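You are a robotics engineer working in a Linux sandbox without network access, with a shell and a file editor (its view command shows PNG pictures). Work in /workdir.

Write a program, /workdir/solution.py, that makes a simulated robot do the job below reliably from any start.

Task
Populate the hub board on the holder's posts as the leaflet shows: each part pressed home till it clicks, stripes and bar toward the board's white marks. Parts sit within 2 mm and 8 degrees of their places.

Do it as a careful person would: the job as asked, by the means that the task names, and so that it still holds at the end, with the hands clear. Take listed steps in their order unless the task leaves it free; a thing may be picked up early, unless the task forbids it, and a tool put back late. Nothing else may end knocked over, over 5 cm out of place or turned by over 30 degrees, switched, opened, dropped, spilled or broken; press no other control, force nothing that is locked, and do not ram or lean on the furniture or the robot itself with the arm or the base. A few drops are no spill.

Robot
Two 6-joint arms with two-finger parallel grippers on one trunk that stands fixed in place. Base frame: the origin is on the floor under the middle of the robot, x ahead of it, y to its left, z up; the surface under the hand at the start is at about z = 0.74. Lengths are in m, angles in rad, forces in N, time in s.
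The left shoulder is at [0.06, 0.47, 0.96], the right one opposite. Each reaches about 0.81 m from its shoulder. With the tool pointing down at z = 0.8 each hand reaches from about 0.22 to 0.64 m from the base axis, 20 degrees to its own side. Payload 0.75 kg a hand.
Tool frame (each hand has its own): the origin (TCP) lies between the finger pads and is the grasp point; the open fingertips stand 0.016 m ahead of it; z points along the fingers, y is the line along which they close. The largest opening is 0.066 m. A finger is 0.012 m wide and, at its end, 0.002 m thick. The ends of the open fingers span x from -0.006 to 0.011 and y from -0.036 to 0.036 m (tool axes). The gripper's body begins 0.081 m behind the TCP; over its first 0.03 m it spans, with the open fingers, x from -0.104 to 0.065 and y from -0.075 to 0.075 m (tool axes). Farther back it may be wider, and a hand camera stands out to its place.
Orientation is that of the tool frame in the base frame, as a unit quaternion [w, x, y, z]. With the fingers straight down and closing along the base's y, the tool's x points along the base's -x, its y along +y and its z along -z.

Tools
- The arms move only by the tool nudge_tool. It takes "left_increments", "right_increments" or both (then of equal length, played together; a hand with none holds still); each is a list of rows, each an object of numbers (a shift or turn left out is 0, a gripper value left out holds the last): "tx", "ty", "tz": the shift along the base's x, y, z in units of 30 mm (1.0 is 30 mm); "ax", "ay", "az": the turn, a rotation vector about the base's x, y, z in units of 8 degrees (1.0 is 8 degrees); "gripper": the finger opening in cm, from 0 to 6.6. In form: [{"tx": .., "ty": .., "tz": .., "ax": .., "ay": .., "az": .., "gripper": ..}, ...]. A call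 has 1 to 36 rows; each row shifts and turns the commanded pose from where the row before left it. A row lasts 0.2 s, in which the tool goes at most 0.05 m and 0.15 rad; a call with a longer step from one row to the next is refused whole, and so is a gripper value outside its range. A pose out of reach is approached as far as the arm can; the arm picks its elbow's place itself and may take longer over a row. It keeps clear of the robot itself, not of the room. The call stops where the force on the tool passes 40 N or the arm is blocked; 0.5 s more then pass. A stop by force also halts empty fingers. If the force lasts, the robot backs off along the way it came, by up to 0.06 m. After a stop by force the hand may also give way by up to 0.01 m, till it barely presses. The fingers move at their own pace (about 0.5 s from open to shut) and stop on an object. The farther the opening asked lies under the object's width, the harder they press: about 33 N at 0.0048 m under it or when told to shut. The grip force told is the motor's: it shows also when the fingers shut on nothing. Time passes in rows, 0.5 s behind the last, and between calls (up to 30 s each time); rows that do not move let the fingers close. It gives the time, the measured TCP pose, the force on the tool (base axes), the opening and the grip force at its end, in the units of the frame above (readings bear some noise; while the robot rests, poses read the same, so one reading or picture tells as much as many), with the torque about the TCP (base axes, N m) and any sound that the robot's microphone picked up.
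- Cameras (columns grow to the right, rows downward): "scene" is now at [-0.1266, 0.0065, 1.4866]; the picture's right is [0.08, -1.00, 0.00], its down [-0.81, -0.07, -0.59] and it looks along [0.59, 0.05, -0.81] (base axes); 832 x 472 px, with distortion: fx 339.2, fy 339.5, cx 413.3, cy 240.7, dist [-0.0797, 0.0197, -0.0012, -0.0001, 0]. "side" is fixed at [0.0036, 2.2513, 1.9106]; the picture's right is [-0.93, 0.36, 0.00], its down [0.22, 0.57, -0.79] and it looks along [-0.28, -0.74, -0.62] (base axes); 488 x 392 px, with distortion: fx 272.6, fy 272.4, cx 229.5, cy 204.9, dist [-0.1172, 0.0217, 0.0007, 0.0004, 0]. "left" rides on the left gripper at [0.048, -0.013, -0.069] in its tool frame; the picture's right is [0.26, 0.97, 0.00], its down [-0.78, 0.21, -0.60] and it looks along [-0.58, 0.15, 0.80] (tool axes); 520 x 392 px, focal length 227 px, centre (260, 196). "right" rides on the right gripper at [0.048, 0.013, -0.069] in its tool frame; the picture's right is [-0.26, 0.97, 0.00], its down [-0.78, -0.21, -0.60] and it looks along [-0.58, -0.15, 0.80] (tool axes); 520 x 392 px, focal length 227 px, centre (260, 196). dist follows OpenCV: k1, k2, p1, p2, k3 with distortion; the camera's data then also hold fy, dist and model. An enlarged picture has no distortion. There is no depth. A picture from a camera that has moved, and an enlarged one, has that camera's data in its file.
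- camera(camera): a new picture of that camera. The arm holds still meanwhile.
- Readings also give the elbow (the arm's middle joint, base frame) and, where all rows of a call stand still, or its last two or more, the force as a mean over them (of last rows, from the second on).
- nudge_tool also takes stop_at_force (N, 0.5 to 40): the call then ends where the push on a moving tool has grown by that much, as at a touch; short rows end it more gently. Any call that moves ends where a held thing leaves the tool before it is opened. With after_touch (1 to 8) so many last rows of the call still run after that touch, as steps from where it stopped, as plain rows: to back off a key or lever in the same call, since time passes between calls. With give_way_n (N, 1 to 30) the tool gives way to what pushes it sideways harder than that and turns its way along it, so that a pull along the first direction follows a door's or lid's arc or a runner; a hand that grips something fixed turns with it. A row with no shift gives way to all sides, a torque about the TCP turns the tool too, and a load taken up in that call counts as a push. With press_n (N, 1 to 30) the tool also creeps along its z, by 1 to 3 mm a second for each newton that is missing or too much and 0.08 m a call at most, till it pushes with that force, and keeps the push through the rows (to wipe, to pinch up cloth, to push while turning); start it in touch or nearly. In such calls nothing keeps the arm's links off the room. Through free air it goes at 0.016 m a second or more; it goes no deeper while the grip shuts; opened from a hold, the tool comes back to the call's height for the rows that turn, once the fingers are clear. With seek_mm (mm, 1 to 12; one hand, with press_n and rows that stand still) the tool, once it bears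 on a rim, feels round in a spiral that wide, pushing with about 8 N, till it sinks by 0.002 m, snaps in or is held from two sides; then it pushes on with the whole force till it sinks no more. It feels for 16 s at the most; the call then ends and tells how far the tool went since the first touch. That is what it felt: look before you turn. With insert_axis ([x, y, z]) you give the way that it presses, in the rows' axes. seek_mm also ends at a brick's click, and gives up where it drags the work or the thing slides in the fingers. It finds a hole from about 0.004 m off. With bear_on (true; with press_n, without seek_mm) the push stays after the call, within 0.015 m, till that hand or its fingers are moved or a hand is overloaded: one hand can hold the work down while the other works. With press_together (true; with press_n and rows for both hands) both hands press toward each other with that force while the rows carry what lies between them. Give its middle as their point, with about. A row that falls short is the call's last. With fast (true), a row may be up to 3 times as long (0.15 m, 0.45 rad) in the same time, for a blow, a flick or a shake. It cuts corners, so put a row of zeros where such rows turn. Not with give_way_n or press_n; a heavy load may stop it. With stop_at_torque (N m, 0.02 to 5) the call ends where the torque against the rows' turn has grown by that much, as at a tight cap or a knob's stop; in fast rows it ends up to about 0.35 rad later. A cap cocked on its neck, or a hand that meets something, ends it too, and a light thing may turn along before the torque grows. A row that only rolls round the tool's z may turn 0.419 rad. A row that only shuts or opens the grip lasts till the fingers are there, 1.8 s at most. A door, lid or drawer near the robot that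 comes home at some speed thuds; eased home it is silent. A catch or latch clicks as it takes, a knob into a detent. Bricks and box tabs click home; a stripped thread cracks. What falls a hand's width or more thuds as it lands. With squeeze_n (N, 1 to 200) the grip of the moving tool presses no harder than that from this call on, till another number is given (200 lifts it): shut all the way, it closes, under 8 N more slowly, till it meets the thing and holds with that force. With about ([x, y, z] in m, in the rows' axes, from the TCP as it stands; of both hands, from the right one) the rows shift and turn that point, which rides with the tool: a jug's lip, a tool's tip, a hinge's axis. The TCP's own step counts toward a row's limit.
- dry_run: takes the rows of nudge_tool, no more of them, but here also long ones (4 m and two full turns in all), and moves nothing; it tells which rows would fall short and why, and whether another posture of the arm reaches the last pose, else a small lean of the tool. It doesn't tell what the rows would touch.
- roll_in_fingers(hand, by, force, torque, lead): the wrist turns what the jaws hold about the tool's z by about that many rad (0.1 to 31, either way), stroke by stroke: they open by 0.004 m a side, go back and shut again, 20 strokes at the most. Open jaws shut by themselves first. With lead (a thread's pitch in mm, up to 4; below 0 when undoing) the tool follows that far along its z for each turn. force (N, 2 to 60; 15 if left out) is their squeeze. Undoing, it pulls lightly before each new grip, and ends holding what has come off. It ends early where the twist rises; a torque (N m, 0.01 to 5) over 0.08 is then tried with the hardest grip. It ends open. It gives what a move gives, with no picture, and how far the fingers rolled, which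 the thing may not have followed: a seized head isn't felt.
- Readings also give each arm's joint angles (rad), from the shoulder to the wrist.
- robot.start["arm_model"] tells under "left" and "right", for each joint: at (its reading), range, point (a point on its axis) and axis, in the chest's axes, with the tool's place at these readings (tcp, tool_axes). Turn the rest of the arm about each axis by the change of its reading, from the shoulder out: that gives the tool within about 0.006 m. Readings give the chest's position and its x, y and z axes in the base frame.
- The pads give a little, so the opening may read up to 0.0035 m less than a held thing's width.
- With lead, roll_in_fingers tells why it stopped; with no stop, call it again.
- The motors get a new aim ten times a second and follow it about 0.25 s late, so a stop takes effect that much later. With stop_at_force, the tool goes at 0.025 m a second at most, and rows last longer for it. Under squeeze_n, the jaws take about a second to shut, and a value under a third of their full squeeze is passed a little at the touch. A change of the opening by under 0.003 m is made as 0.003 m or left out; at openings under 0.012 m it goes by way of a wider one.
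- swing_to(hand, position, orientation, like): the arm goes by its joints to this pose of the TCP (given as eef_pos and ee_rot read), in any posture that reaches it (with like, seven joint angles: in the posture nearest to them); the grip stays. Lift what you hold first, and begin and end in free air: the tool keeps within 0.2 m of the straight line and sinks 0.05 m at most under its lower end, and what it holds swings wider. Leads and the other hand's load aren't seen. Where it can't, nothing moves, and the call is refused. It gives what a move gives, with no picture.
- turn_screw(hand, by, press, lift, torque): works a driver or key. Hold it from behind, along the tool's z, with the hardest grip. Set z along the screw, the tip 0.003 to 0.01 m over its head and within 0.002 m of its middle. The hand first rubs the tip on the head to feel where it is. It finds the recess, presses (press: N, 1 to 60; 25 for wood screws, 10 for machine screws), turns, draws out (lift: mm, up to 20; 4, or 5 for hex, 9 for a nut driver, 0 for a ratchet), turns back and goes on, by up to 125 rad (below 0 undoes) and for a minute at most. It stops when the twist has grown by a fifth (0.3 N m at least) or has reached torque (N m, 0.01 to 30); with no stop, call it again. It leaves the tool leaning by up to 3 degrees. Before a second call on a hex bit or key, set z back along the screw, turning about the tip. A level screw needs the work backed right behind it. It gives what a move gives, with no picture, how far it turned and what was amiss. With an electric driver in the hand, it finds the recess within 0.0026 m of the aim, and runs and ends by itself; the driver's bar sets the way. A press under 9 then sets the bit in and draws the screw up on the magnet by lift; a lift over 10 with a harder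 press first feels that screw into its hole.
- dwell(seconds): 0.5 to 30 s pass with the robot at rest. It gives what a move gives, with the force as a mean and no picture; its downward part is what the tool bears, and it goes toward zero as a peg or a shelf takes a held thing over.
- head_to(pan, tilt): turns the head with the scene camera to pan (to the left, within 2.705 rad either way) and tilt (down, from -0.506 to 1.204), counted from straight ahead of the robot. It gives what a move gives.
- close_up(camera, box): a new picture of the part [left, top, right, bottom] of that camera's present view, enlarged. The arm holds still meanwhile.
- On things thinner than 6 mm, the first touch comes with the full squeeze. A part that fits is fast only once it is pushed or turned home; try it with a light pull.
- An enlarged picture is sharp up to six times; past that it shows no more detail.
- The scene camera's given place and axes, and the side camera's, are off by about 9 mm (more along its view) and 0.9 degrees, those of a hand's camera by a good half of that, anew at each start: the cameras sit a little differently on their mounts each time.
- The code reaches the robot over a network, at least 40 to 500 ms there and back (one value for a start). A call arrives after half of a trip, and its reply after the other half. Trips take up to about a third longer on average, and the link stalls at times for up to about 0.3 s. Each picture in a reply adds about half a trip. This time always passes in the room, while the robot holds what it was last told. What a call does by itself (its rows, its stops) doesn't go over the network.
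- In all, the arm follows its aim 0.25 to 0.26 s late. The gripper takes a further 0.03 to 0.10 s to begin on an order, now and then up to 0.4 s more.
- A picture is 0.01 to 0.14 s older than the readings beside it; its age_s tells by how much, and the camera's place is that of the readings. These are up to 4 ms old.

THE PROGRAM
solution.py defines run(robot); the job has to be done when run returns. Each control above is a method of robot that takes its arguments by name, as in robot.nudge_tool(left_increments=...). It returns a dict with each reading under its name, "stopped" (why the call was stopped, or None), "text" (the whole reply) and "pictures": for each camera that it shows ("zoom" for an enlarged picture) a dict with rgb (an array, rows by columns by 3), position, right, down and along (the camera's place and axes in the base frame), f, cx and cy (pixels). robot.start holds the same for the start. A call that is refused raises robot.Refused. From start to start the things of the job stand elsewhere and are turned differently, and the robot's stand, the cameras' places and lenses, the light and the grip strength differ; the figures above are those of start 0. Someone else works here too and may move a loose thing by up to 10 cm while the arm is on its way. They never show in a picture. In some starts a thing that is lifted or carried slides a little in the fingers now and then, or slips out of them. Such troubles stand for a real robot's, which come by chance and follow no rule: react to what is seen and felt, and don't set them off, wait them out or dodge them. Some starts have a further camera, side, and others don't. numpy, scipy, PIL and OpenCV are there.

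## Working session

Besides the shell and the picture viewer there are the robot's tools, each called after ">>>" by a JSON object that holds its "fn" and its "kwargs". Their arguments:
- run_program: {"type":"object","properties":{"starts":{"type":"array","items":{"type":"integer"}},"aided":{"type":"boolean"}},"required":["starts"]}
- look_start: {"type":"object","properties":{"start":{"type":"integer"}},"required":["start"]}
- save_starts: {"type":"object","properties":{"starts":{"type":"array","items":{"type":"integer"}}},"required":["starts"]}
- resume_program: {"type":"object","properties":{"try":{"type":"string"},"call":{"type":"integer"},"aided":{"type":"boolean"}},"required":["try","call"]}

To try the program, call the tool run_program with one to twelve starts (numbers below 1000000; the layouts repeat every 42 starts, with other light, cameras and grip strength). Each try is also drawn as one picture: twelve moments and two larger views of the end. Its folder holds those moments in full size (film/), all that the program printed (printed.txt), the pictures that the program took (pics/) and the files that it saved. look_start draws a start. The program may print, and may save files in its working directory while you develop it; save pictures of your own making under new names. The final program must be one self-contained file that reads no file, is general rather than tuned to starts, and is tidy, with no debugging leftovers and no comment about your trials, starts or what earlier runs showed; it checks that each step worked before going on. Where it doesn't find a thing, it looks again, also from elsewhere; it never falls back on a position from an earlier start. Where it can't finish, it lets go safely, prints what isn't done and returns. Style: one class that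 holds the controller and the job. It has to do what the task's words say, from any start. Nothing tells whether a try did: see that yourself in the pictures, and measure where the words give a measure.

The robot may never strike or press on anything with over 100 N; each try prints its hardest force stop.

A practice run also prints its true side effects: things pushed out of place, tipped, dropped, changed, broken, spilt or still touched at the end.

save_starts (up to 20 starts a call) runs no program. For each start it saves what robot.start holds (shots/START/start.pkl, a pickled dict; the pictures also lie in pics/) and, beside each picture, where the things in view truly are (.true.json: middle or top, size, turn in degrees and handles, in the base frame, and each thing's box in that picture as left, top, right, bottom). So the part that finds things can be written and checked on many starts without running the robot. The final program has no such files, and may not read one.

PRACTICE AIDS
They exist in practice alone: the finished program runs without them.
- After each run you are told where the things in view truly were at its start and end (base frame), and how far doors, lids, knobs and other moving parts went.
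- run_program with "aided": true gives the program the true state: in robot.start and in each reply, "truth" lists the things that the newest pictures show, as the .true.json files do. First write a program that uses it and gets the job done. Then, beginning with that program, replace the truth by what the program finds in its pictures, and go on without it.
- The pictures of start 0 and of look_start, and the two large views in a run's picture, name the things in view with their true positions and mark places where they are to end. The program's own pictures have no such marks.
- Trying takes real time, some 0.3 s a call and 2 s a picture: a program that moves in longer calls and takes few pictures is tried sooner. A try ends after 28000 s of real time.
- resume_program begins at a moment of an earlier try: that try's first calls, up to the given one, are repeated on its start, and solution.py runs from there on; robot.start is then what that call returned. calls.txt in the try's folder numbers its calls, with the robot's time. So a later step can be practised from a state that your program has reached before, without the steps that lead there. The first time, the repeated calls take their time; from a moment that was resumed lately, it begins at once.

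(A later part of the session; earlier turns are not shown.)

```bash
cd /workdir; cat src/e_job.py
```

```text
# ---------------------------------------------------------------- the job

PARK = {hand: backward(hand, frame(-EZ, -EX, [280, 370 * SIDE[hand], 960])) for hand in HANDS}
ROW_KEYS, ROW_UNITS = ('tx', 'ty', 'tz', 'ax', 'ay', 'az'), np.repeat([30, np.radians(8)], 3)
LEAST_STEP = np.array([2, 5, 3, 3, 3, 3]) * 1e-3
PLATE_TOPS = {'left foam': FOAM_TOP, 'right foam': FOAM_TOP, 'board on risers': BOARD_ON_RISERS}
PLATE_SIZES = {'mat': MAT_SIZE, 'left foam': FOAM_SIZE, 'right foam': FOAM_SIZE, 'holder': HOLDER_SIZE, 'board': BOARD_SIZE}
KIT_PLACES = {name: shift([*FOAM_PLACE.get(name, BOARD_START), top - MAT_TOP]) for name, top in PLATE_TOPS.items()}
SURVEY_SIZE, SURVEY_ROWS, LEAFLET_FOOT = (860, 480), (-200, 215), 190
HANDOVER_COST, RELAY_COST = 3., 10.
STANDOFF, TAP_DEPTH = 60., 4.5
GENTLE, FIRM = 10., 200.


def doubt(turns, shifts, axes=np.eye(4)):
    """A covariance from the spreads of the turns about, and the shifts along, some axes."""
    R = np.kron(np.eye(2), axes[:3, :3])
    return R * np.r_[turns * np.ones(3), shifts * np.ones(3)] ** 2 @ R.T


class HubAssembler:
    """Controls both arms and does the job. A step that goes wrong raises RuntimeError and is tried anew."""

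    def __init__(self, robot):
        self.robot, self.random = robot, np.random.default_rng(1)
        self.arms = {hand: Record(calibration=np.zeros(18), fingers=np.eye(4), part=None, squeeze=FIRM) for hand in HANDS}
        self.plates, self.loose, self.clutter, self.blanks, self.losses, self.filled = {}, [], [], [], [], ()
        self.margin, self.snaps, self.setbacks = 30, 0, 0
        self.read(robot.start)
        for hand in HANDS:
            self.forget_command(hand)
        self.map_room()

    # ------------------------------------------------------------ readings and kinematics

    def read(self, reply):
        self.reply = reply
        self.snaps += 'snap' in str(reply.get('heard'))
        for hand, arm in self.arms.items():
            rotation = Rotation.from_quat(np.roll(reply[f'{hand}_ee_rot'], -1)).as_matrix()
            T = pose(rotation, 1000 * np.array(reply[f'{hand}_eef_pos']))
            arm.q = sharpen(hand, np.delete(reply[f'{hand}_joint angles'], 2), 3e-4, T, 6e-4)
            arm.gap, arm.force = 1000 * reply[f'{hand}_finger_gap'], np.array(reply[f'{hand}_force'])

    def tool(self, hand, q=None):
        """The true pose of the tool."""
        arm = self.arms[hand]
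        offsets, stand, _ = corrections(hand, arm.calibration)
        return stand @ forward(hand, (arm.q if q is None else q) + offsets) @ arm.fingers

    def solve(self, hand, T):
        """The joint readings at which the tool truly has this pose."""
        arm = self.arms[hand]
        offsets, stand, _ = corrections(hand, arm.calibration)
        return backward(hand, inverse(stand) @ T @ inverse(arm.fingers)) - offsets

    def mount(self, hand):
        arm = self.arms[hand]
        return inverse(arm.fingers) @ corrections(hand, arm.calibration)[2]

    def apart(self, hand, q, other_q=None, first=0):
        """The distance from the other arm at these joint angles."""
        other_q = self.arms[OTHER[hand]].q if other_q is None else other_q
        return gap_between(*(arm_balls(h, joints + self.arms[h].calibration[:6], first)
                             for h, joints in ((hand, q), (OTHER[hand], other_q))))

    # ------------------------------------------------------------ motion

    def forget_command(self, hand):
        arm = self.arms[hand]
        arm.aim, arm.command, arm.bias = arm.q, commanded(hand, arm.q)[:3, 3], ORIGIN

    def send(self, hand, aims=(), gap=None, rest=0):
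        """Command an arm through these joint angles, then let some rows pass."""
        arm = self.arms[hand]
        aims = np.vstack([arm.aim, *aims])
        T = shift(arm.bias) @ commanded(hand, aims)
        T[0, :3, 3] = arm.command
        rows = []
        for step in np.c_[np.diff(T[:, :3, 3], axis=0), twist(T[1:] @ inverse(T[:-1]))]:
            count = 1 + int(max(norm(step[:3]) / 49, norm(step[3:]) / .147))
            rows += [dict(zip(ROW_KEYS, (step / count / ROW_UNITS).tolist())) for _ in range(count)]
        rows += [{} for _ in range(rest)]
        if gap is not None:
            rows[0]['gripper'] = float(np.clip(gap, 0, 66)) / 10
        for first in range(0, len(rows), 36):
            self.read(self.robot.nudge_tool(**{f'{hand}_increments': rows[first:first + 36]}, squeeze_n=arm.squeeze))
            if self.reply['stopped'] or 'out of reach' in self.reply['text']:
                self.forget_command(hand)
                raise RuntimeError(f"the {hand} arm fell short: {self.reply['stopped'] or 'out of reach'}")
        arm.aim, arm.command = aims[-1], T[-1, :3, 3]

    def follow(self, hand, legs, pace=36., gap=None, free=True):
        """Move along paths of joint angles, aiming beyond each joint by what its friction holds it back.

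        A move that ends in free air teaches the arm's bias.
        """
        arm = self.arms[hand]
        q, slack, aims = arm.q, np.clip(arm.aim - arm.q, -SLACK, SLACK), []
        for step in np.vstack([eased(hand, np.array(leg), pace) for leg in legs]):
            q, slack = step, np.clip(slack + 12 * (step - q), -SLACK, SLACK)
            aims.append(q + slack)
        self.send(hand, aims, gap)
        if free:
            miss = forward(hand, q)[:3, 3] - forward(hand, arm.q)[:3, 3]
            arm.aim, arm.bias = arm.q + slack, arm.bias + miss * np.interp(norm(miss), (1.2, 3.5, 8, 20), (.4, .8, .8, .3))

    def straight(self, hand, start, end):
        """Joint angles along the straight way of the fingertips between two poses."""
        t = np.linspace(0, 1, 9)[:, None]
        a, b = apply(start, TIP), apply(end, TIP)
        return self.solve(hand, shift(t * (b - a)) @ about(turn(t * twist(end @ inverse(start))), a) @ start)

    def withdraw(self, hand, way):
        """Leave a tight place along a straight way, slowly at first."""
        T = self.tool(hand)
        poses = [T, shift(5 * unit(way)) @ T, shift(way) @ T]
        self.follow(hand, [self.straight(hand, a, b) for a, b in zip(poses, poses[1:])], 9.)

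    def come_in(self, hand, T, way, free=True):
        """Back off and come in to a pose along a way, so that friction acts on each joint as it did before."""
        q, back = self.solve(hand, shift([ORIGIN, -way]) @ T)
        back = q - np.where(q < back, -1, 1) * np.maximum(np.abs(q - back), LEAST_STEP)
        self.follow(hand, [[self.arms[hand].q, back], [back, q]], 6., free=free)

    def settle(self, hand, T, way, tolerance):
        """Come in to a pose until the fingertips are there within the tolerance."""
        for attempt in range(9):
            self.come_in(hand, T, way)
            if norm((apply(T, TIP) - apply(self.tool(hand), TIP)) * [1, 1, 1.4]) < tolerance * (1 + .12 * attempt):
                return
        raise RuntimeError(f'the {hand} hand does not get to its place')

    def grip(self, hand, gap):
        """Move the fingers, with the arm's pull against its own friction taken off."""
        self.send(hand, [self.arms[hand].q], gap, rest=3 if self.arms[hand].squeeze == FIRM else 6)

    def lowest(self, hand, q):
        return apply(self.tool(hand, q), OUTLINE)[..., 2].min(-1) - self.margin

    def route(self, hand, start, goal):
        """Legs that lead up, across and down to the goal, clear of the room and of the other arm; or None."""
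        up, down = (self.straight(hand, T, shift(max(SAFE_HEIGHT - self.lowest(hand, q), 0) * EZ) @ T)
                    for q, T in ((start, self.tool(hand, start)), (goal, self.tool(hand, goal))))
        up[0], down[0] = start, goal
        t = np.linspace(0, 1, 41)
        for hump in (0, 60, 140):
            swing = np.linspace(up[-1], down[-1], len(t))
            for _ in range(5):
                lack = np.maximum(SAFE_HEIGHT + hump * np.sin(np.pi * t) - self.lowest(hand, swing),
                                  np.minimum(130 * np.sin(np.pi * t), 30) - over_platform(hand, swing))
                swing[1:-1, 1] -= np.maximum(lack[1:-1], 0) / 550
            legs = [up, swing, down[::-1]]
            if (self.apart(hand, np.vstack(legs)).min() >= min(8 + self.margin, self.apart(hand, start) - 2)
                    and headroom(self.reliefs[12], self.tool(hand, swing[3:-3]), BODY_SKIN).min() > 0):
                return [leg for leg in legs if np.abs(leg[-1] - leg[0]).max() > 1e-3] or [swing]
        return None

    def way_to(self, hand, goal):
        """A route to the goal, if need be by way of the parking place; or None."""
        legs = self.route(hand, self.arms[hand].q, goal)
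        if legs is None:
            first, second = self.route(hand, self.arms[hand].q, PARK[hand]), self.route(hand, PARK[hand], goal)
            legs = first and second and first + second
        return legs

    def travel(self, hand, goal, gap=None):
        """Go to these joint angles; the other arm, if empty, is parked when it is in the way."""
        legs = self.route(hand, self.arms[hand].q, goal)
        if legs is None:
            if self.arms[OTHER[hand]].part is None:
                self.park(OTHER[hand])
            legs = self.way_to(hand, goal)
        if legs is None:
            raise RuntimeError(f'no way for the {hand} arm')
        self.follow(hand, legs, gap=gap)

    def park(self, hand):
        q = self.arms[hand].q
        if np.abs(q - PARK[hand]).max() > .1:
            legs = self.route(hand, q, PARK[hand])
            if legs is None:
                T = self.tool(hand)
                back = self.straight(hand, T, shift(40 * EZ - 50 * T[:3, 2]) @ T)
                legs = [back] + (self.route(hand, back[-1], PARK[hand]) or [[back[-1], PARK[hand]]])
            self.follow(hand, legs)

    def park_both(self):
        for hand in sorted(HANDS, key=lambda hand: -SIDE[hand] * self.tool(hand)[1, 3]):
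            self.park(hand)

    # ------------------------------------------------------------ the room

    def standing(self, without=None):
        """The kinds and poses of the parts that lie about or sit on the board."""
        return ([(part.kind, part.pose) for part in self.loose if part is not without]
                + [(seat[0], self.plates['board'] @ seat_pose(seat)) for seat in self.filled])

    def map_room(self, without=None):
        """Draw the ground, and reliefs with margins of some mm, from all that is known to be on the table."""
        ground = np.full(RELIEF_SIZE, TABLE, np.float32)
        for name, size in PLATE_SIZES.items():
            if name in self.plates:
                raise_relief(ground, footprint(self.plates[name], size), self.plates[name][2, 3])
        relief, things = ground.copy(), [(points, TABLE + 70) for points in self.clutter]
        if 'mat' in self.plates:
            mat = self.plates['mat']
            foot = max([LEAFLET_FOOT] + [apply(inverse(mat) @ part.pose, hull_points(part.kind))[:, 1].max() + 14
                                         for part in self.loose])
            things += [(footprint(mat @ shift([0, foot + 100 + step, 0]), (520, 200)), 790 + 2.5 * step)
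                       for step in range(0, 130, 20)]
            things += [(footprint(mat @ shift([*place, 0]), RISER_SIZE), BOARD_ON_RISERS - 1) for place in RISER_PLACES]
        if 'board' in self.plates:
            board = self.plates['board']
            things += [(footprint(self.plates['holder'] @ shift(post), (5, 5)), BOARD_ON_POSTS + 4) for post in POSTS]
            things += [(footprint(board @ shift([x, y, 0]), (2 * a, 2 * b)), board[2, 3] + top)
                       for x, y, _, top, a, b in board_model().solids if without != 'headers']
        for kind, T in self.standing(without):
            points = apply(T, hull_points(kind))
            things.append((points, points[:, 2].max() + 1.5))
        for points, height in things:
            raise_relief(relief, points, height)
        self.ground, self.reliefs = ground, {margin: widened(relief, margin) for margin in (0, 1, 2, 3, 12)}

    def rate(self, hand, holds, T, clearance=TIP_CLEARANCE):
        """The holds that a hand can have of a thing at the poses T, with their costs and the fingers' travel."""
        tools = T @ inverse(holds.hold)
        holds = with_cost(holds, strain(hand, self.solve(hand, tools)) + 1.5 * (1 + tools[:, 2, 2]), tool=tools)
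        cost, travel = np.full(len(holds.cost), np.inf), np.zeros(len(holds.cost))
        for width in np.unique(holds.width):
            live = np.flatnonzero(holds.width == width)
            for opening, margin, price in FINGER_ROOM:
                room = headroom(self.reliefs[margin], holds.tool[live], finger_skin(width - 1, opening + 1)) - clearance
                live, room = live[room > 0], room[room > 0]
                cost[live], travel[live] = price + np.maximum(1 - room / 1.3, 0), opening
        holds = with_cost(holds, cost, travel=travel)
        room = headroom(self.reliefs[12], holds.tool, BODY_SKIN)
        return with_cost(holds, np.where(room > 2, 2.5 * np.maximum(1 - room / 20, 0) ** 2, np.inf))

    def cheapest(self, cost, count=1, variety=0.):
        """Indices of the lowest costs; chance has a say for variety, and more so after setbacks."""
        order = np.argsort(cost + self.random.random(len(cost)) * (variety + .7 * min(self.setbacks, 5)))[:count]
        return order[cost[order] < np.inf]

    # ------------------------------------------------------------ pictures

    def picture(self, camera, point=None, span=None):
        """A picture, enlarged so that it spans some mm round a point if one is given."""
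        if point is None:
            data = self.robot.camera(camera=camera)['pictures'][camera]
        else:
            lens = self.head if camera == 'scene' else self.lens(camera)
            extent = span * lens.K[0, 0] / max(apply(inverse(lens.camera), point)[2], 1) / lens.size[1]
            half = lens.size / 2 * np.clip(extent, 1 / 6, 1)
            centre = np.clip(project(lens, point), half, lens.size - half)
            data = self.robot.close_up(camera=camera, box=np.r_[centre - half, centre + half].tolist())['pictures']['zoom']
        picture = Record(
            rgb=data['rgb'], size=np.array(data['rgb'].shape[1::-1]), screens=[],
            K=np.array([[data['f'], 0, data['cx'] - .5], [0, data['f'], data['cy'] - .5], [0, 0, 1]]),
            camera=frame(data['along'], data['right'], 1000 * np.array(data['position'])))
        if camera in HANDS:
            arm = self.arms[camera]
            arm.q = picture.q = sharpen(camera, arm.q, 2e-3, picture.camera @ inverse(CAMERA[camera]), 1e-4)
            picture.camera, picture.screens = self.lens(camera).camera, self.screens(HANDS)
        return picture

    def lens(self, hand):
        return Record(camera=self.tool(hand) @ self.mount(hand), size=PICTURE,
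                      K=np.array([[FOCAL, 0, PICTURE[0] / 2], [0, FOCAL, PICTURE[1] / 2], [0, 0, 1]]))

    def screens(self, hands):
        return [solid for hand in hands for solid in placed(self.tool(hand), finger_solids(self.arms[hand].gap))]

    def vantages(self, hand, point, distances, elevations):
        """Joint angles and camera places, the present ones if they do, from which a hand sees a point."""
        azimuth, elevation, distance, roll = grid(np.arange(24) * np.pi / 12, elevations, distances, np.arange(8) * np.pi / 4)
        way = direction(azimuth, elevation)
        eyes = point + distance[:, None] * way
        tools = frame(-way, direction(azimuth + np.pi / 2), eyes) @ spin(EZ, roll) @ spin(EX, -.4) @ inverse(self.mount(hand))
        q = self.solve(hand, tools)
        keep = np.flatnonzero(strain(hand, q) < 2)
        keep = keep[(headroom(self.reliefs[12], tools[keep], OUTLINE) > 8) & (self.lowest(hand, q[keep]) > SAFE_HEIGHT - 25)]
        q, eyes, lens = q[keep], eyes[keep], self.lens(hand)
        way = lens.camera[:3, 3] - point
        if ((np.abs(project(lens, point) - (260, 90)) < (150, 45)).all() and way @ lens.camera[:3, 2] < 0
                and .7 * min(distances) < norm(way) < 1.15 * max(distances) and unit(way)[2] > np.sin(min(elevations))):
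            q, eyes = np.vstack([q, self.arms[hand].q]), np.vstack([eyes, point + way])
        return q, eyes

    def effort(self, hand, q):
        travel = np.abs((q - self.arms[hand].q) * [2, 2, 2, 1, 1, 1]).max(1)
        return .5 * travel + .4 * (travel > 0) + strain(hand, q)

    def blocked(self, eyes, points):
        """Whether things on the table hide each of the points from each eye."""
        rays = unit(eyes[:, None] - points)[:, :, None] * np.arange(12, 70, 2.)[:, None] + points[:, None]
        return (rays[..., 2] < height_at(self.reliefs[0], rays) - 1.5).any(-1)

    def look(self, point, span, earlier=(), distances=(140, 200), elevations=(.75, 1., 1.3), marks=None):
        """A picture of a point by the handiest empty hand, from another side than the earlier pictures.

        The marks are places that should not be hidden.
        """
        choices, marks = [], point + 2 * np.eye(3) if marks is None else marks
        for hand in HANDS:
            if self.arms[hand].part is None:
                q, eyes = self.vantages(hand, point, distances, elevations)
                hidden, crowded = self.blocked(eyes, marks), self.apart(hand, q) < 15
                cost = self.effort(hand, q) + norm(eyes - point) / 150 + 2 * crowded
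                if self.arms[OTHER[hand]].part is not None:
                    screens = self.screens([OTHER[hand]]) + placed(self.tool(OTHER[hand]), BODY_SOLIDS)
                    hidden |= np.transpose([behind_screens(screens, mark, eyes, -.5) for mark in marks])
                    cost[crowded] = np.inf
                for picture in earlier:
                    cost += 12 * np.maximum(unit(eyes - point) @ unit(picture.camera[:3, 3] - point) - .68, 0)
                cost += 6 * hidden.mean(1)
                choices += [(cost[i], hand, q[i]) for i in self.cheapest(cost, 12)]
        for _, hand, q in sorted(choices, key=lambda choice: choice[0]):
            arm, other = self.arms[hand], self.arms[OTHER[hand]]
            if np.any(q != arm.q) or arm.gap < 60:
                if other.part is not None and self.way_to(hand, q) is None:
                    continue
                self.travel(hand, q, 66)
            ray = np.linspace(self.lens(hand).camera[:3, 3], point, 12), np.linspace(0, 12, 12)
            if other.part is None and gap_between(arm_balls(OTHER[hand], other.q), ray) < 0:
                self.park(OTHER[hand])
            return self.picture(hand, point, span)
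        raise RuntimeError('a place cannot be looked at')

    def overview(self):
        """An enlarged picture of the table from the head, with both hands out of the way."""
        self.park_both()
        self.read(self.robot.head_to(pan=0., tilt=.85))
        self.head = self.picture('scene')
        mat = self.plates.get('mat', shift([450, 0, MAT_TOP]) @ spin(EZ, -np.pi / 2))
        picture = self.picture('scene', mat[:3, 3], 490 if 'mat' in self.plates else 560)
        corners = find_corners(picture, 'mat', MAT_SIZE, mat)
        if corners is not None and 'mat' in self.plates:
            picture.camera = camera_by_corners(picture, corners, footprint(mat, MAT_SIZE))
        elif corners is not None:
            self.plates['mat'] = plate_pose(corners)
        return picture

    # ------------------------------------------------------------ calibration

    def calibrate(self):
        """Find the kit, and the errors of both arms and their cameras."""
        self.plates, self.margin, sights = {}, 30, []
        self.overview()
        if 'mat' not in self.plates:
            raise RuntimeError('the mat is not in sight')
        self.plates.update({name: self.plates['mat'] @ place for name, place in KIT_PLACES.items()})
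        self.map_room()
        for hand in HANDS:
            self.sight_plates(hand, sights)
            self.park(hand)
            self.fit_fingers(hand)
        left, right = (self.plates[name] @ inverse(KIT_PLACES[name]) for name in FOAM_PLACE)
        self.plates['mat'] = frame(EZ, left[:3, 0] + right[:3, 0], np.r_[(left + right)[:2, 3] / 2, MAT_TOP])
        self.plates['holder'] = self.plates['mat'] @ shift([*HOLDER_PLACE, HOLDER_TOP - MAT_TOP])
        self.plates['board'], self.margin = self.plates['board on risers'], 0
        self.map_room()
        return True

    def sight_information(self, hand, q, point):
        """What a sight of a plate at this point tells about the calibration, for each of these postures."""
        steps = np.vstack([np.zeros(18), np.diag(CALIBRATION_SPREAD) / 100])
        seen = inverse(camera_pose(hand, q[:, None], self.arms[hand].calibration + steps)) @ shift(point)
        J = 100 * np.concatenate([(seen[:, 1:, :3, 3] - seen[:, :1, :3, 3]) / .3,
                                  twist(inverse(seen[:, :1]) @ seen[:, 1:]) / .003], -1)
        return J @ J.transpose(0, 2, 1)

    def sight_plates(self, hand, sights, count=12):
        """Look at the plates' holes from the postures that tell most about the arm's errors."""
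        known, misses = np.eye(18), dict.fromkeys(PLATE_TOPS, 0)
        while sum(sight.hand == hand for sight in sights) < count:
            if sum(misses.values()) > count:
                raise RuntimeError(f'the {hand} camera does not make out the holes')
            choices = []
            for name in PLATE_TOPS:
                point = self.plates[name][:3, 3]
                q = self.vantages(hand, point, (170, 230), (.7, 1., 1.35))[0][:-1:3]
                if len(q):
                    information = self.sight_information(hand, q, point)
                    gain = np.linalg.slogdet(known + information)[1] - .8 * self.effort(hand, q) - 3 * misses[name]
                    choices.append((gain.max(), name, q[gain.argmax()], information[gain.argmax()]))
            _, name, q, information = max(choices, key=lambda choice: choice[0])
            self.travel(hand, q, 66)
            picture = self.picture(hand, self.plates[name][:3, 3], 150)
            found = find_holes(picture, HOLES[name], self.plates[name])
            if found:
                sights.append(Record(hand=hand, name=name, q=picture.q, seen=inverse(found.camera) @ shift(found.centre),
                                     centre=found.centre))
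                known = known + information
                self.fit_calibration(sights)
            else:
                known, misses[name] = known + information / 50, misses[name] + 1

    def fit_calibration(self, sights):
        """Fit both arms' errors and the plates' places to all sights."""
        names = list(PLATE_TOPS)
        rough = self.plates['mat'] @ np.array(list(KIT_PLACES.values()))
        spread = np.r_[CALIBRATION_SPREAD, CALIBRATION_SPREAD, np.tile([25, 25, .2, .05], len(names))]

        def plates(x):
            x = x[36:].reshape(-1, 4)
            return rough @ shift(x[:, :3]) @ spin(EZ, x[:, 3])

        def misfit(scaled):
            x, errors = scaled * spread, [scaled / 3]
            for i, hand in enumerate(HANDS):
                own = [sight for sight in sights if sight.hand == hand]
                if own:
                    seen = camera_pose(hand, np.array([s.q for s in own]), x[18 * i:18 * i + 18]) @ [s.seen for s in own]
                    D = inverse(plates(x)[[names.index(s.name) for s in own]] @ shift([s.centre for s in own])) @ seen
                    errors += [D[:, :3, 3].ravel() / .9, twist(D).ravel() / .009]
            return np.concatenate(errors)

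        start = least_squares(misfit, np.zeros(len(spread)), max_nfev=3).x
        x = least_squares(misfit, start, loss='soft_l1', max_nfev=8).x * spread
        self.plates.update(zip(names, plates(x)))
        for i, hand in enumerate(HANDS):
            self.arms[hand].calibration = x[18 * i:18 * i + 18]

    def fit_fingers(self, hand):
        """Find where exactly a hand's camera sees its own fingertips."""
        arm = self.arms[hand]
        for gap in (24, 12):
            self.grip(hand, gap)
            picture = self.picture(hand, apply(self.tool(hand), TIP), 34)
            picture.screens, T = self.screens([hand]), self.tool(hand)
            view, model = view_of(picture, apply(T, TIP), 22, .02), finger_model(arm.gap)
            fit = refine(model, T[None], [view], doubt=doubt(.003, [.6, .6, .03], view.camera))[0]
            if fit.share > .3:
                arm.fingers = arm.fingers @ inverse(T) @ fit.pose
```

```bash
cd /workdir; cat src/f_find.py
```

```text
    # ------------------------------------------------------------ finding the parts

    def missing(self):
        """The kinds of the parts that are neither on the board, nor in a hand, nor known to lie about."""
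        known = self.loose + [arm.part for arm in self.arms.values() if arm.part is not None]
        return Counter(seat[0] for seat in SEATS if seat not in self.filled) - Counter(part.kind for part in known)

    def spots(self, picture, plane, size):
        """Places on the table, each with its strength, where a picture shows something that stands out."""
        odd = odd_spots(picture, plane, size)
        row, column = np.nonzero((odd == cv2.dilate(odd, np.ones((15, 15)))) & (odd > .06))
        points = apply(plane, np.c_[column - size[0] / 2, row - size[1] / 2, 0 * row])
        pixels, eye = project(picture, points), picture.camera[:3, 3]
        for _ in range(2):
            points = on_plane(picture, pixels, height_at(self.ground, points)[:, None] + 4)
        depth, board = apply(inverse(self.plates['mat']), points)[:, 1], self.plates['board']
        on_board = np.abs(apply(inverse(board), on_plane(picture, pixels, board[2, 3])))
        posts = np.vstack([apply(self.plates['holder'], POSTS + z * EZ) for z in (0, 12)]), np.full(8, 11)
        rays = np.linspace(points, eye + .2 * (points - eye), 80, axis=1), np.zeros(80)
        hiding = [posts] + [arm_balls(hand, self.arms[hand].q) for hand in HANDS if not picture.screens]
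        keep = ((depth > SURVEY_ROWS[0]) & (depth < SURVEY_ROWS[1]) & ~behind_screens(picture.screens, eye, points, -6)
                & ((on_board[:, :2] > np.array(BOARD_SIZE) / 2 + 3).any(1) | bool(picture.screens))
                & np.all([gap_between(rays, balls) > 0 for balls in hiding]
                         + [~within(outline[:, :2], points[:, :2], 8) for outline in self.clutter], 0))
        ledge = np.ptp(height_at(self.ground, points[:, None] + 7 * direction(np.arange(8) * np.pi / 4)), axis=1) > 1
        strength = odd[row, column] - .08 * ledge - .08 * (depth > LEAFLET_FOOT)
        return [Record(point=point, strength=value) for point, value in zip(points[keep], strength[keep])]

    def rested(self, kind, T):
        """The pose of a loose part, set level and on the ground where it nearly is."""
        tilt = levelling(kind, T)
        if norm(tilt) < .06:
            T = about(turn(tilt), middle_of(kind, T)) @ T
        points = apply(T, hull_points(kind))
        clearance = (points[:, 2] - height_at(self.ground, points)).min()
        return shift(-clearance * EZ * (abs(clearance) < 1.6)) @ T

    def fresh_views(self, pictures, point, known):
        """Views of a point, without the edges of known parts."""
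        views = [view_of(picture, point, 26, .6) for picture in pictures]
        for view, (kind, T) in product(views, known):
            if norm(middle_of(kind, T) - point) < 45:
                view.strength *= ~within(in_view(view, apply(T, hull_points(kind))), view.points, .7)
        return views

    def busiest(self, views, point):
        """The spot near a point where the views show the most edges."""
        offsets = np.stack(grid(*[np.arange(-16, 17, 2)] * 2, [0]), -1)
        points = np.c_[(point + offsets)[:, :2], height_at(self.ground, point + offsets) + 4]
        busy = np.min([busyness(view, points) for view in views], 0) * (1 - (norm(offsets) / 32) ** 2)
        return Record(point=points[busy.argmax()], strength=busy.max() / 200)

    def examine(self, point, kinds):
        """The part of one of these kinds that lies at a point, or None; and a spot beside it that may be another."""
        pictures = [self.look(point, 58)]
        pictures.append(self.look(point, 58, pictures))
        views = self.fresh_views(pictures, point, self.standing())
        part, spot = identify(views, point, kinds, False), self.busiest(views, point)
        if part.share < .56 and (part.share > .38 or spot.strength > .12):
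            point = middle_of(part.kind, part.pose) if part.share > .47 else spot.point
            pictures.append(self.look(point, 54, pictures))
            closer = identify(self.fresh_views(pictures, point, self.standing()), point, kinds, True)
            part = max(part, closer, key=lambda fit: fit.score)
        if part.share < .5:
            return None, None
        part.pose = self.rested(part.kind, part.pose)
        return part, self.busiest(self.fresh_views(pictures, point, self.standing() + [(part.kind, part.pose)]), point)

    def examine_spots(self, spots, wanted):
        """Examine spots, the likeliest first, for as long as parts of the wanted kinds are missing."""
        last = self.plates['mat'][:3, 3]
        while self.missing().keys() & wanted:
            known = np.reshape([middle_of(*part) for part in self.standing()], (-1, 3))
            spots = [spot for spot in spots if (norm(known - spot.point) > 12).all()]
            if not spots:
                return
            blanks = np.reshape(self.blanks, (-1, 3))
            spots.sort(key=lambda spot: min(spot.strength, .25) - norm(spot.point - last) / 8000
                       - .15 * (norm(blanks - spot.point) < 8).sum())
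            last = spots.pop().point
            part, beside = self.examine(last, list(PARTS))
            if part and self.missing()[part.kind] and (norm(known - middle_of(part.kind, part.pose)) > 7).all():
                self.loose.append(part)
                self.map_room()
                spots += [beside] if beside.strength > .14 else []
            else:
                self.blanks.append(last)

    def survey(self, wanted, faintest):
        """Look from the head for missing parts of the wanted kinds."""
        if not self.missing().keys() & wanted:
            return True
        picture, mat = self.overview(), self.plates['mat']
        self.clutter = find_clutter(picture, mat, (1100, 440))
        self.map_room()
        spots = self.spots(picture, mat @ shift(4 * EZ), SURVEY_SIZE)
        self.examine_spots([spot for spot in spots if spot.strength > faintest], wanted)
        return True

    def comb(self, points, wanted):
        """Look with the hands round some points of the table for missing parts of the wanted kinds."""
        for point in points:
            if self.missing().keys() & wanted:
                place = pose(self.plates['mat'][:3, :3], np.r_[point[:2], height_at(self.ground, point) + 4])
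                picture = self.look(place[:3, 3], 170, distances=(210, 250), elevations=(1., 1.3))
                self.examine_spots([spot for spot in self.spots(picture, place, (170, 170)) if spot.strength > .12], wanted)

    def search_for(self, kind):
        """Look for lost parts where they were last seen, then from the head, and all over for one that is needed now."""
        while self.losses:
            lost, point = self.losses.pop()
            self.comb([point], {lost})
            if self.missing()[lost]:
                self.survey({lost}, .12)
        if not any(part.kind == kind for part in self.loose):
            self.survey({kind}, .07)
        if not any(part.kind == kind for part in self.loose):
            v, u = grid((35, 165, -135, -50), np.arange(-330, 331, 110))
            self.comb(apply(self.plates['mat'], np.c_[u, v, 0 * u]), {kind})

    # ------------------------------------------------------------ the board

    def find_plate(self, name, colour, size):
        """Look from the head for a plate that is not where it was."""
        corners = find_corners(self.overview(), colour, size, self.plates[name])
        if corners is not None:
            self.plates[name] = plate_pose(corners)
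            self.map_room()

    def sight_holder(self):
        pictures = []
        for _ in range(4):
            holder = self.plates['holder']
            pictures.append(self.look(holder[:3, 3], 210, pictures[-1:], (220, 260), (1., 1.3)))
            fit = track(holder_model(), holder, [view_of(pictures[-1], holder[:3, 3], 115, .01)], 14,
                        doubt([.001, .001, .05], [8, 8, .1]), EZ)
            if fit.share > .5:
                self.plates['holder'] = frame(EZ, fit.pose[:3, 0], np.r_[fit.pose[:2, 3], HOLDER_TOP])
                return self.plates['holder']
            self.find_plate('holder', 'black', HOLDER_SIZE)
        raise RuntimeError('the holder is not in sight')

    def sight_board(self, board):
        """The pose of the empty board, from its holes; None if it is not near the given pose."""
        pictures, marks = [], apply(board, HOLES['board'][::6] + 2 * EZ)
        for _ in range(2):
            pictures.append(self.look(board[:3, 3], 160, pictures, (180, 230), marks=marks))
            found = find_holes(pictures[-1], HOLES['board'], board)
            if found:
                return pictures[-1].camera @ inverse(found.camera)
        return None

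    def board_home(self):
        return self.plates['holder'] @ shift((BOARD_ON_POSTS - HOLDER_TOP) * EZ)

    def mount_board(self):
        """Take the next step toward having the board on the posts; true once it is seen to sit there."""
        if self.carrier():
            self.lower_board(self.carrier())
            return False
        board = self.sight_board(self.plates['board'])
        if board is None:
            self.find_plate('board', 'yellow', BOARD_SIZE)
            return False
        self.plates['board'] = board
        self.map_room()
        self.sight_holder()
        if norm(apply(board, POSTS) - apply(self.board_home(), POSTS)).max() > 2.6:
            self.take_board(board)
            return False
        self.plates['board'] = frame(EZ, board[:3, 0], np.r_[board[:2, 3], BOARD_ON_POSTS])
        self.map_room()
        return True

    def take_board(self, board):
        """Lift the board by its headers, for the posts or else for a place on the risers that both hands reach."""
        between = self.plates['board on risers'] @ shift([20, -28, 0])
        goals = [(self.board_home(), 0)] + [(between, 3.5)] * bool(norm(between[:3, 3] - board[:3, 3]) > 15)
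        self.map_room('headers')
        choices = [(hand, goal, self.rate(hand, self.rate(hand, with_cost(board_holds(), price), goal), board))
                   for hand, (goal, price) in product(HANDS, goals)]
        self.map_room()
        hand, goal, holds = min(choices, key=lambda choice: choice[2].cost.min(initial=np.inf))
        if not len(holds.cost):
            raise RuntimeError('the board is out of reach')
        best, headers = subset(holds, self.cheapest(holds.cost)[0]), apply(board, np.r_[CHIP_SEAT, 0])
        self.travel(hand, self.solve(hand, shift(35 * EZ) @ best.tool), 34)
        fit = track(board_model(), board, [view_of(self.picture(hand, headers, 80), headers, 40, .02)], 5,
                    doubt([.002, .002, .02], [3, 3, .2]), EZ)
        if fit.share < .25:
            raise RuntimeError('the board is not where it was')
        self.close_on(hand, fit.pose @ inverse(best.hold), best.width, best.travel, -14 * EZ)
        self.arms[hand].part = Record(kind='board', hold=inverse(self.tool(hand)) @ fit.pose, goal=goal)
        self.withdraw(hand, 28 * EZ)

    def lower_board(self, hand):
        """Carry the board over its goal, line it up while the other hand watches, and let it down."""
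        part, home = self.arms[hand].part, self.arms[hand].part.goal
        self.follow(hand, [self.straight(hand, self.tool(hand), shift(26 * EZ) @ home @ inverse(part.hold))], 15.)
        self.plates['board'] = hover = shift(12 * EZ) @ home
        self.map_room()
        for _ in range(4):
            self.settle(hand, hover @ inverse(part.hold), -10 * EZ, 1.5)
            expected = self.tool(hand) @ part.hold
            board = self.sight_board(expected)
            if board is not None:
                part.hold = inverse(self.tool(hand)) @ board
                if norm(apply(board, POSTS) - apply(expected, POSTS)).max() < 1.6:
                    break
        self.settle(hand, shift(7.5 * EZ) @ home @ inverse(part.hold), -8 * EZ, .8)
        self.come_in(hand, shift(-1.5 * EZ) @ home @ inverse(part.hold), -9 * EZ, free=False)
        self.plates['board'] = home
        self.let_go(hand, 9, 35 * EZ)
        self.park(hand)

    # ------------------------------------------------------------ gripping

    def carrier(self):
        """The hand that holds something, if any."""
        return next((hand for hand in HANDS if self.arms[hand].part is not None), None)

    def close_on(self, hand, T, width, travel, way, tolerance=2.2, squeeze=FIRM):
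        """Bring the fingers round a thing of some width, along a way, and shut them on it."""
        arm = self.arms[hand]
        self.follow(hand, [self.straight(hand, self.tool(hand), shift(-1.6 * way) @ T)], 12., width + travel)
        self.settle(hand, shift(-way) @ T, .6 * way, 1.3)
        self.settle(hand, T, way, .9)
        arm.squeeze = squeeze
        self.grip(hand, 0)
        if arm.gap < 1.5 or abs(arm.gap + 1 - width) > tolerance:
            self.let_go(hand, max(width + travel - arm.gap, 4), -3 * way)
            raise RuntimeError(f'the {hand} fingers missed')

    def let_go(self, hand, travel, way):
        arm = self.arms[hand]
        self.grip(hand, arm.gap + 1 + travel)
        arm.part, arm.squeeze = None, FIRM
        self.withdraw(hand, way)
```

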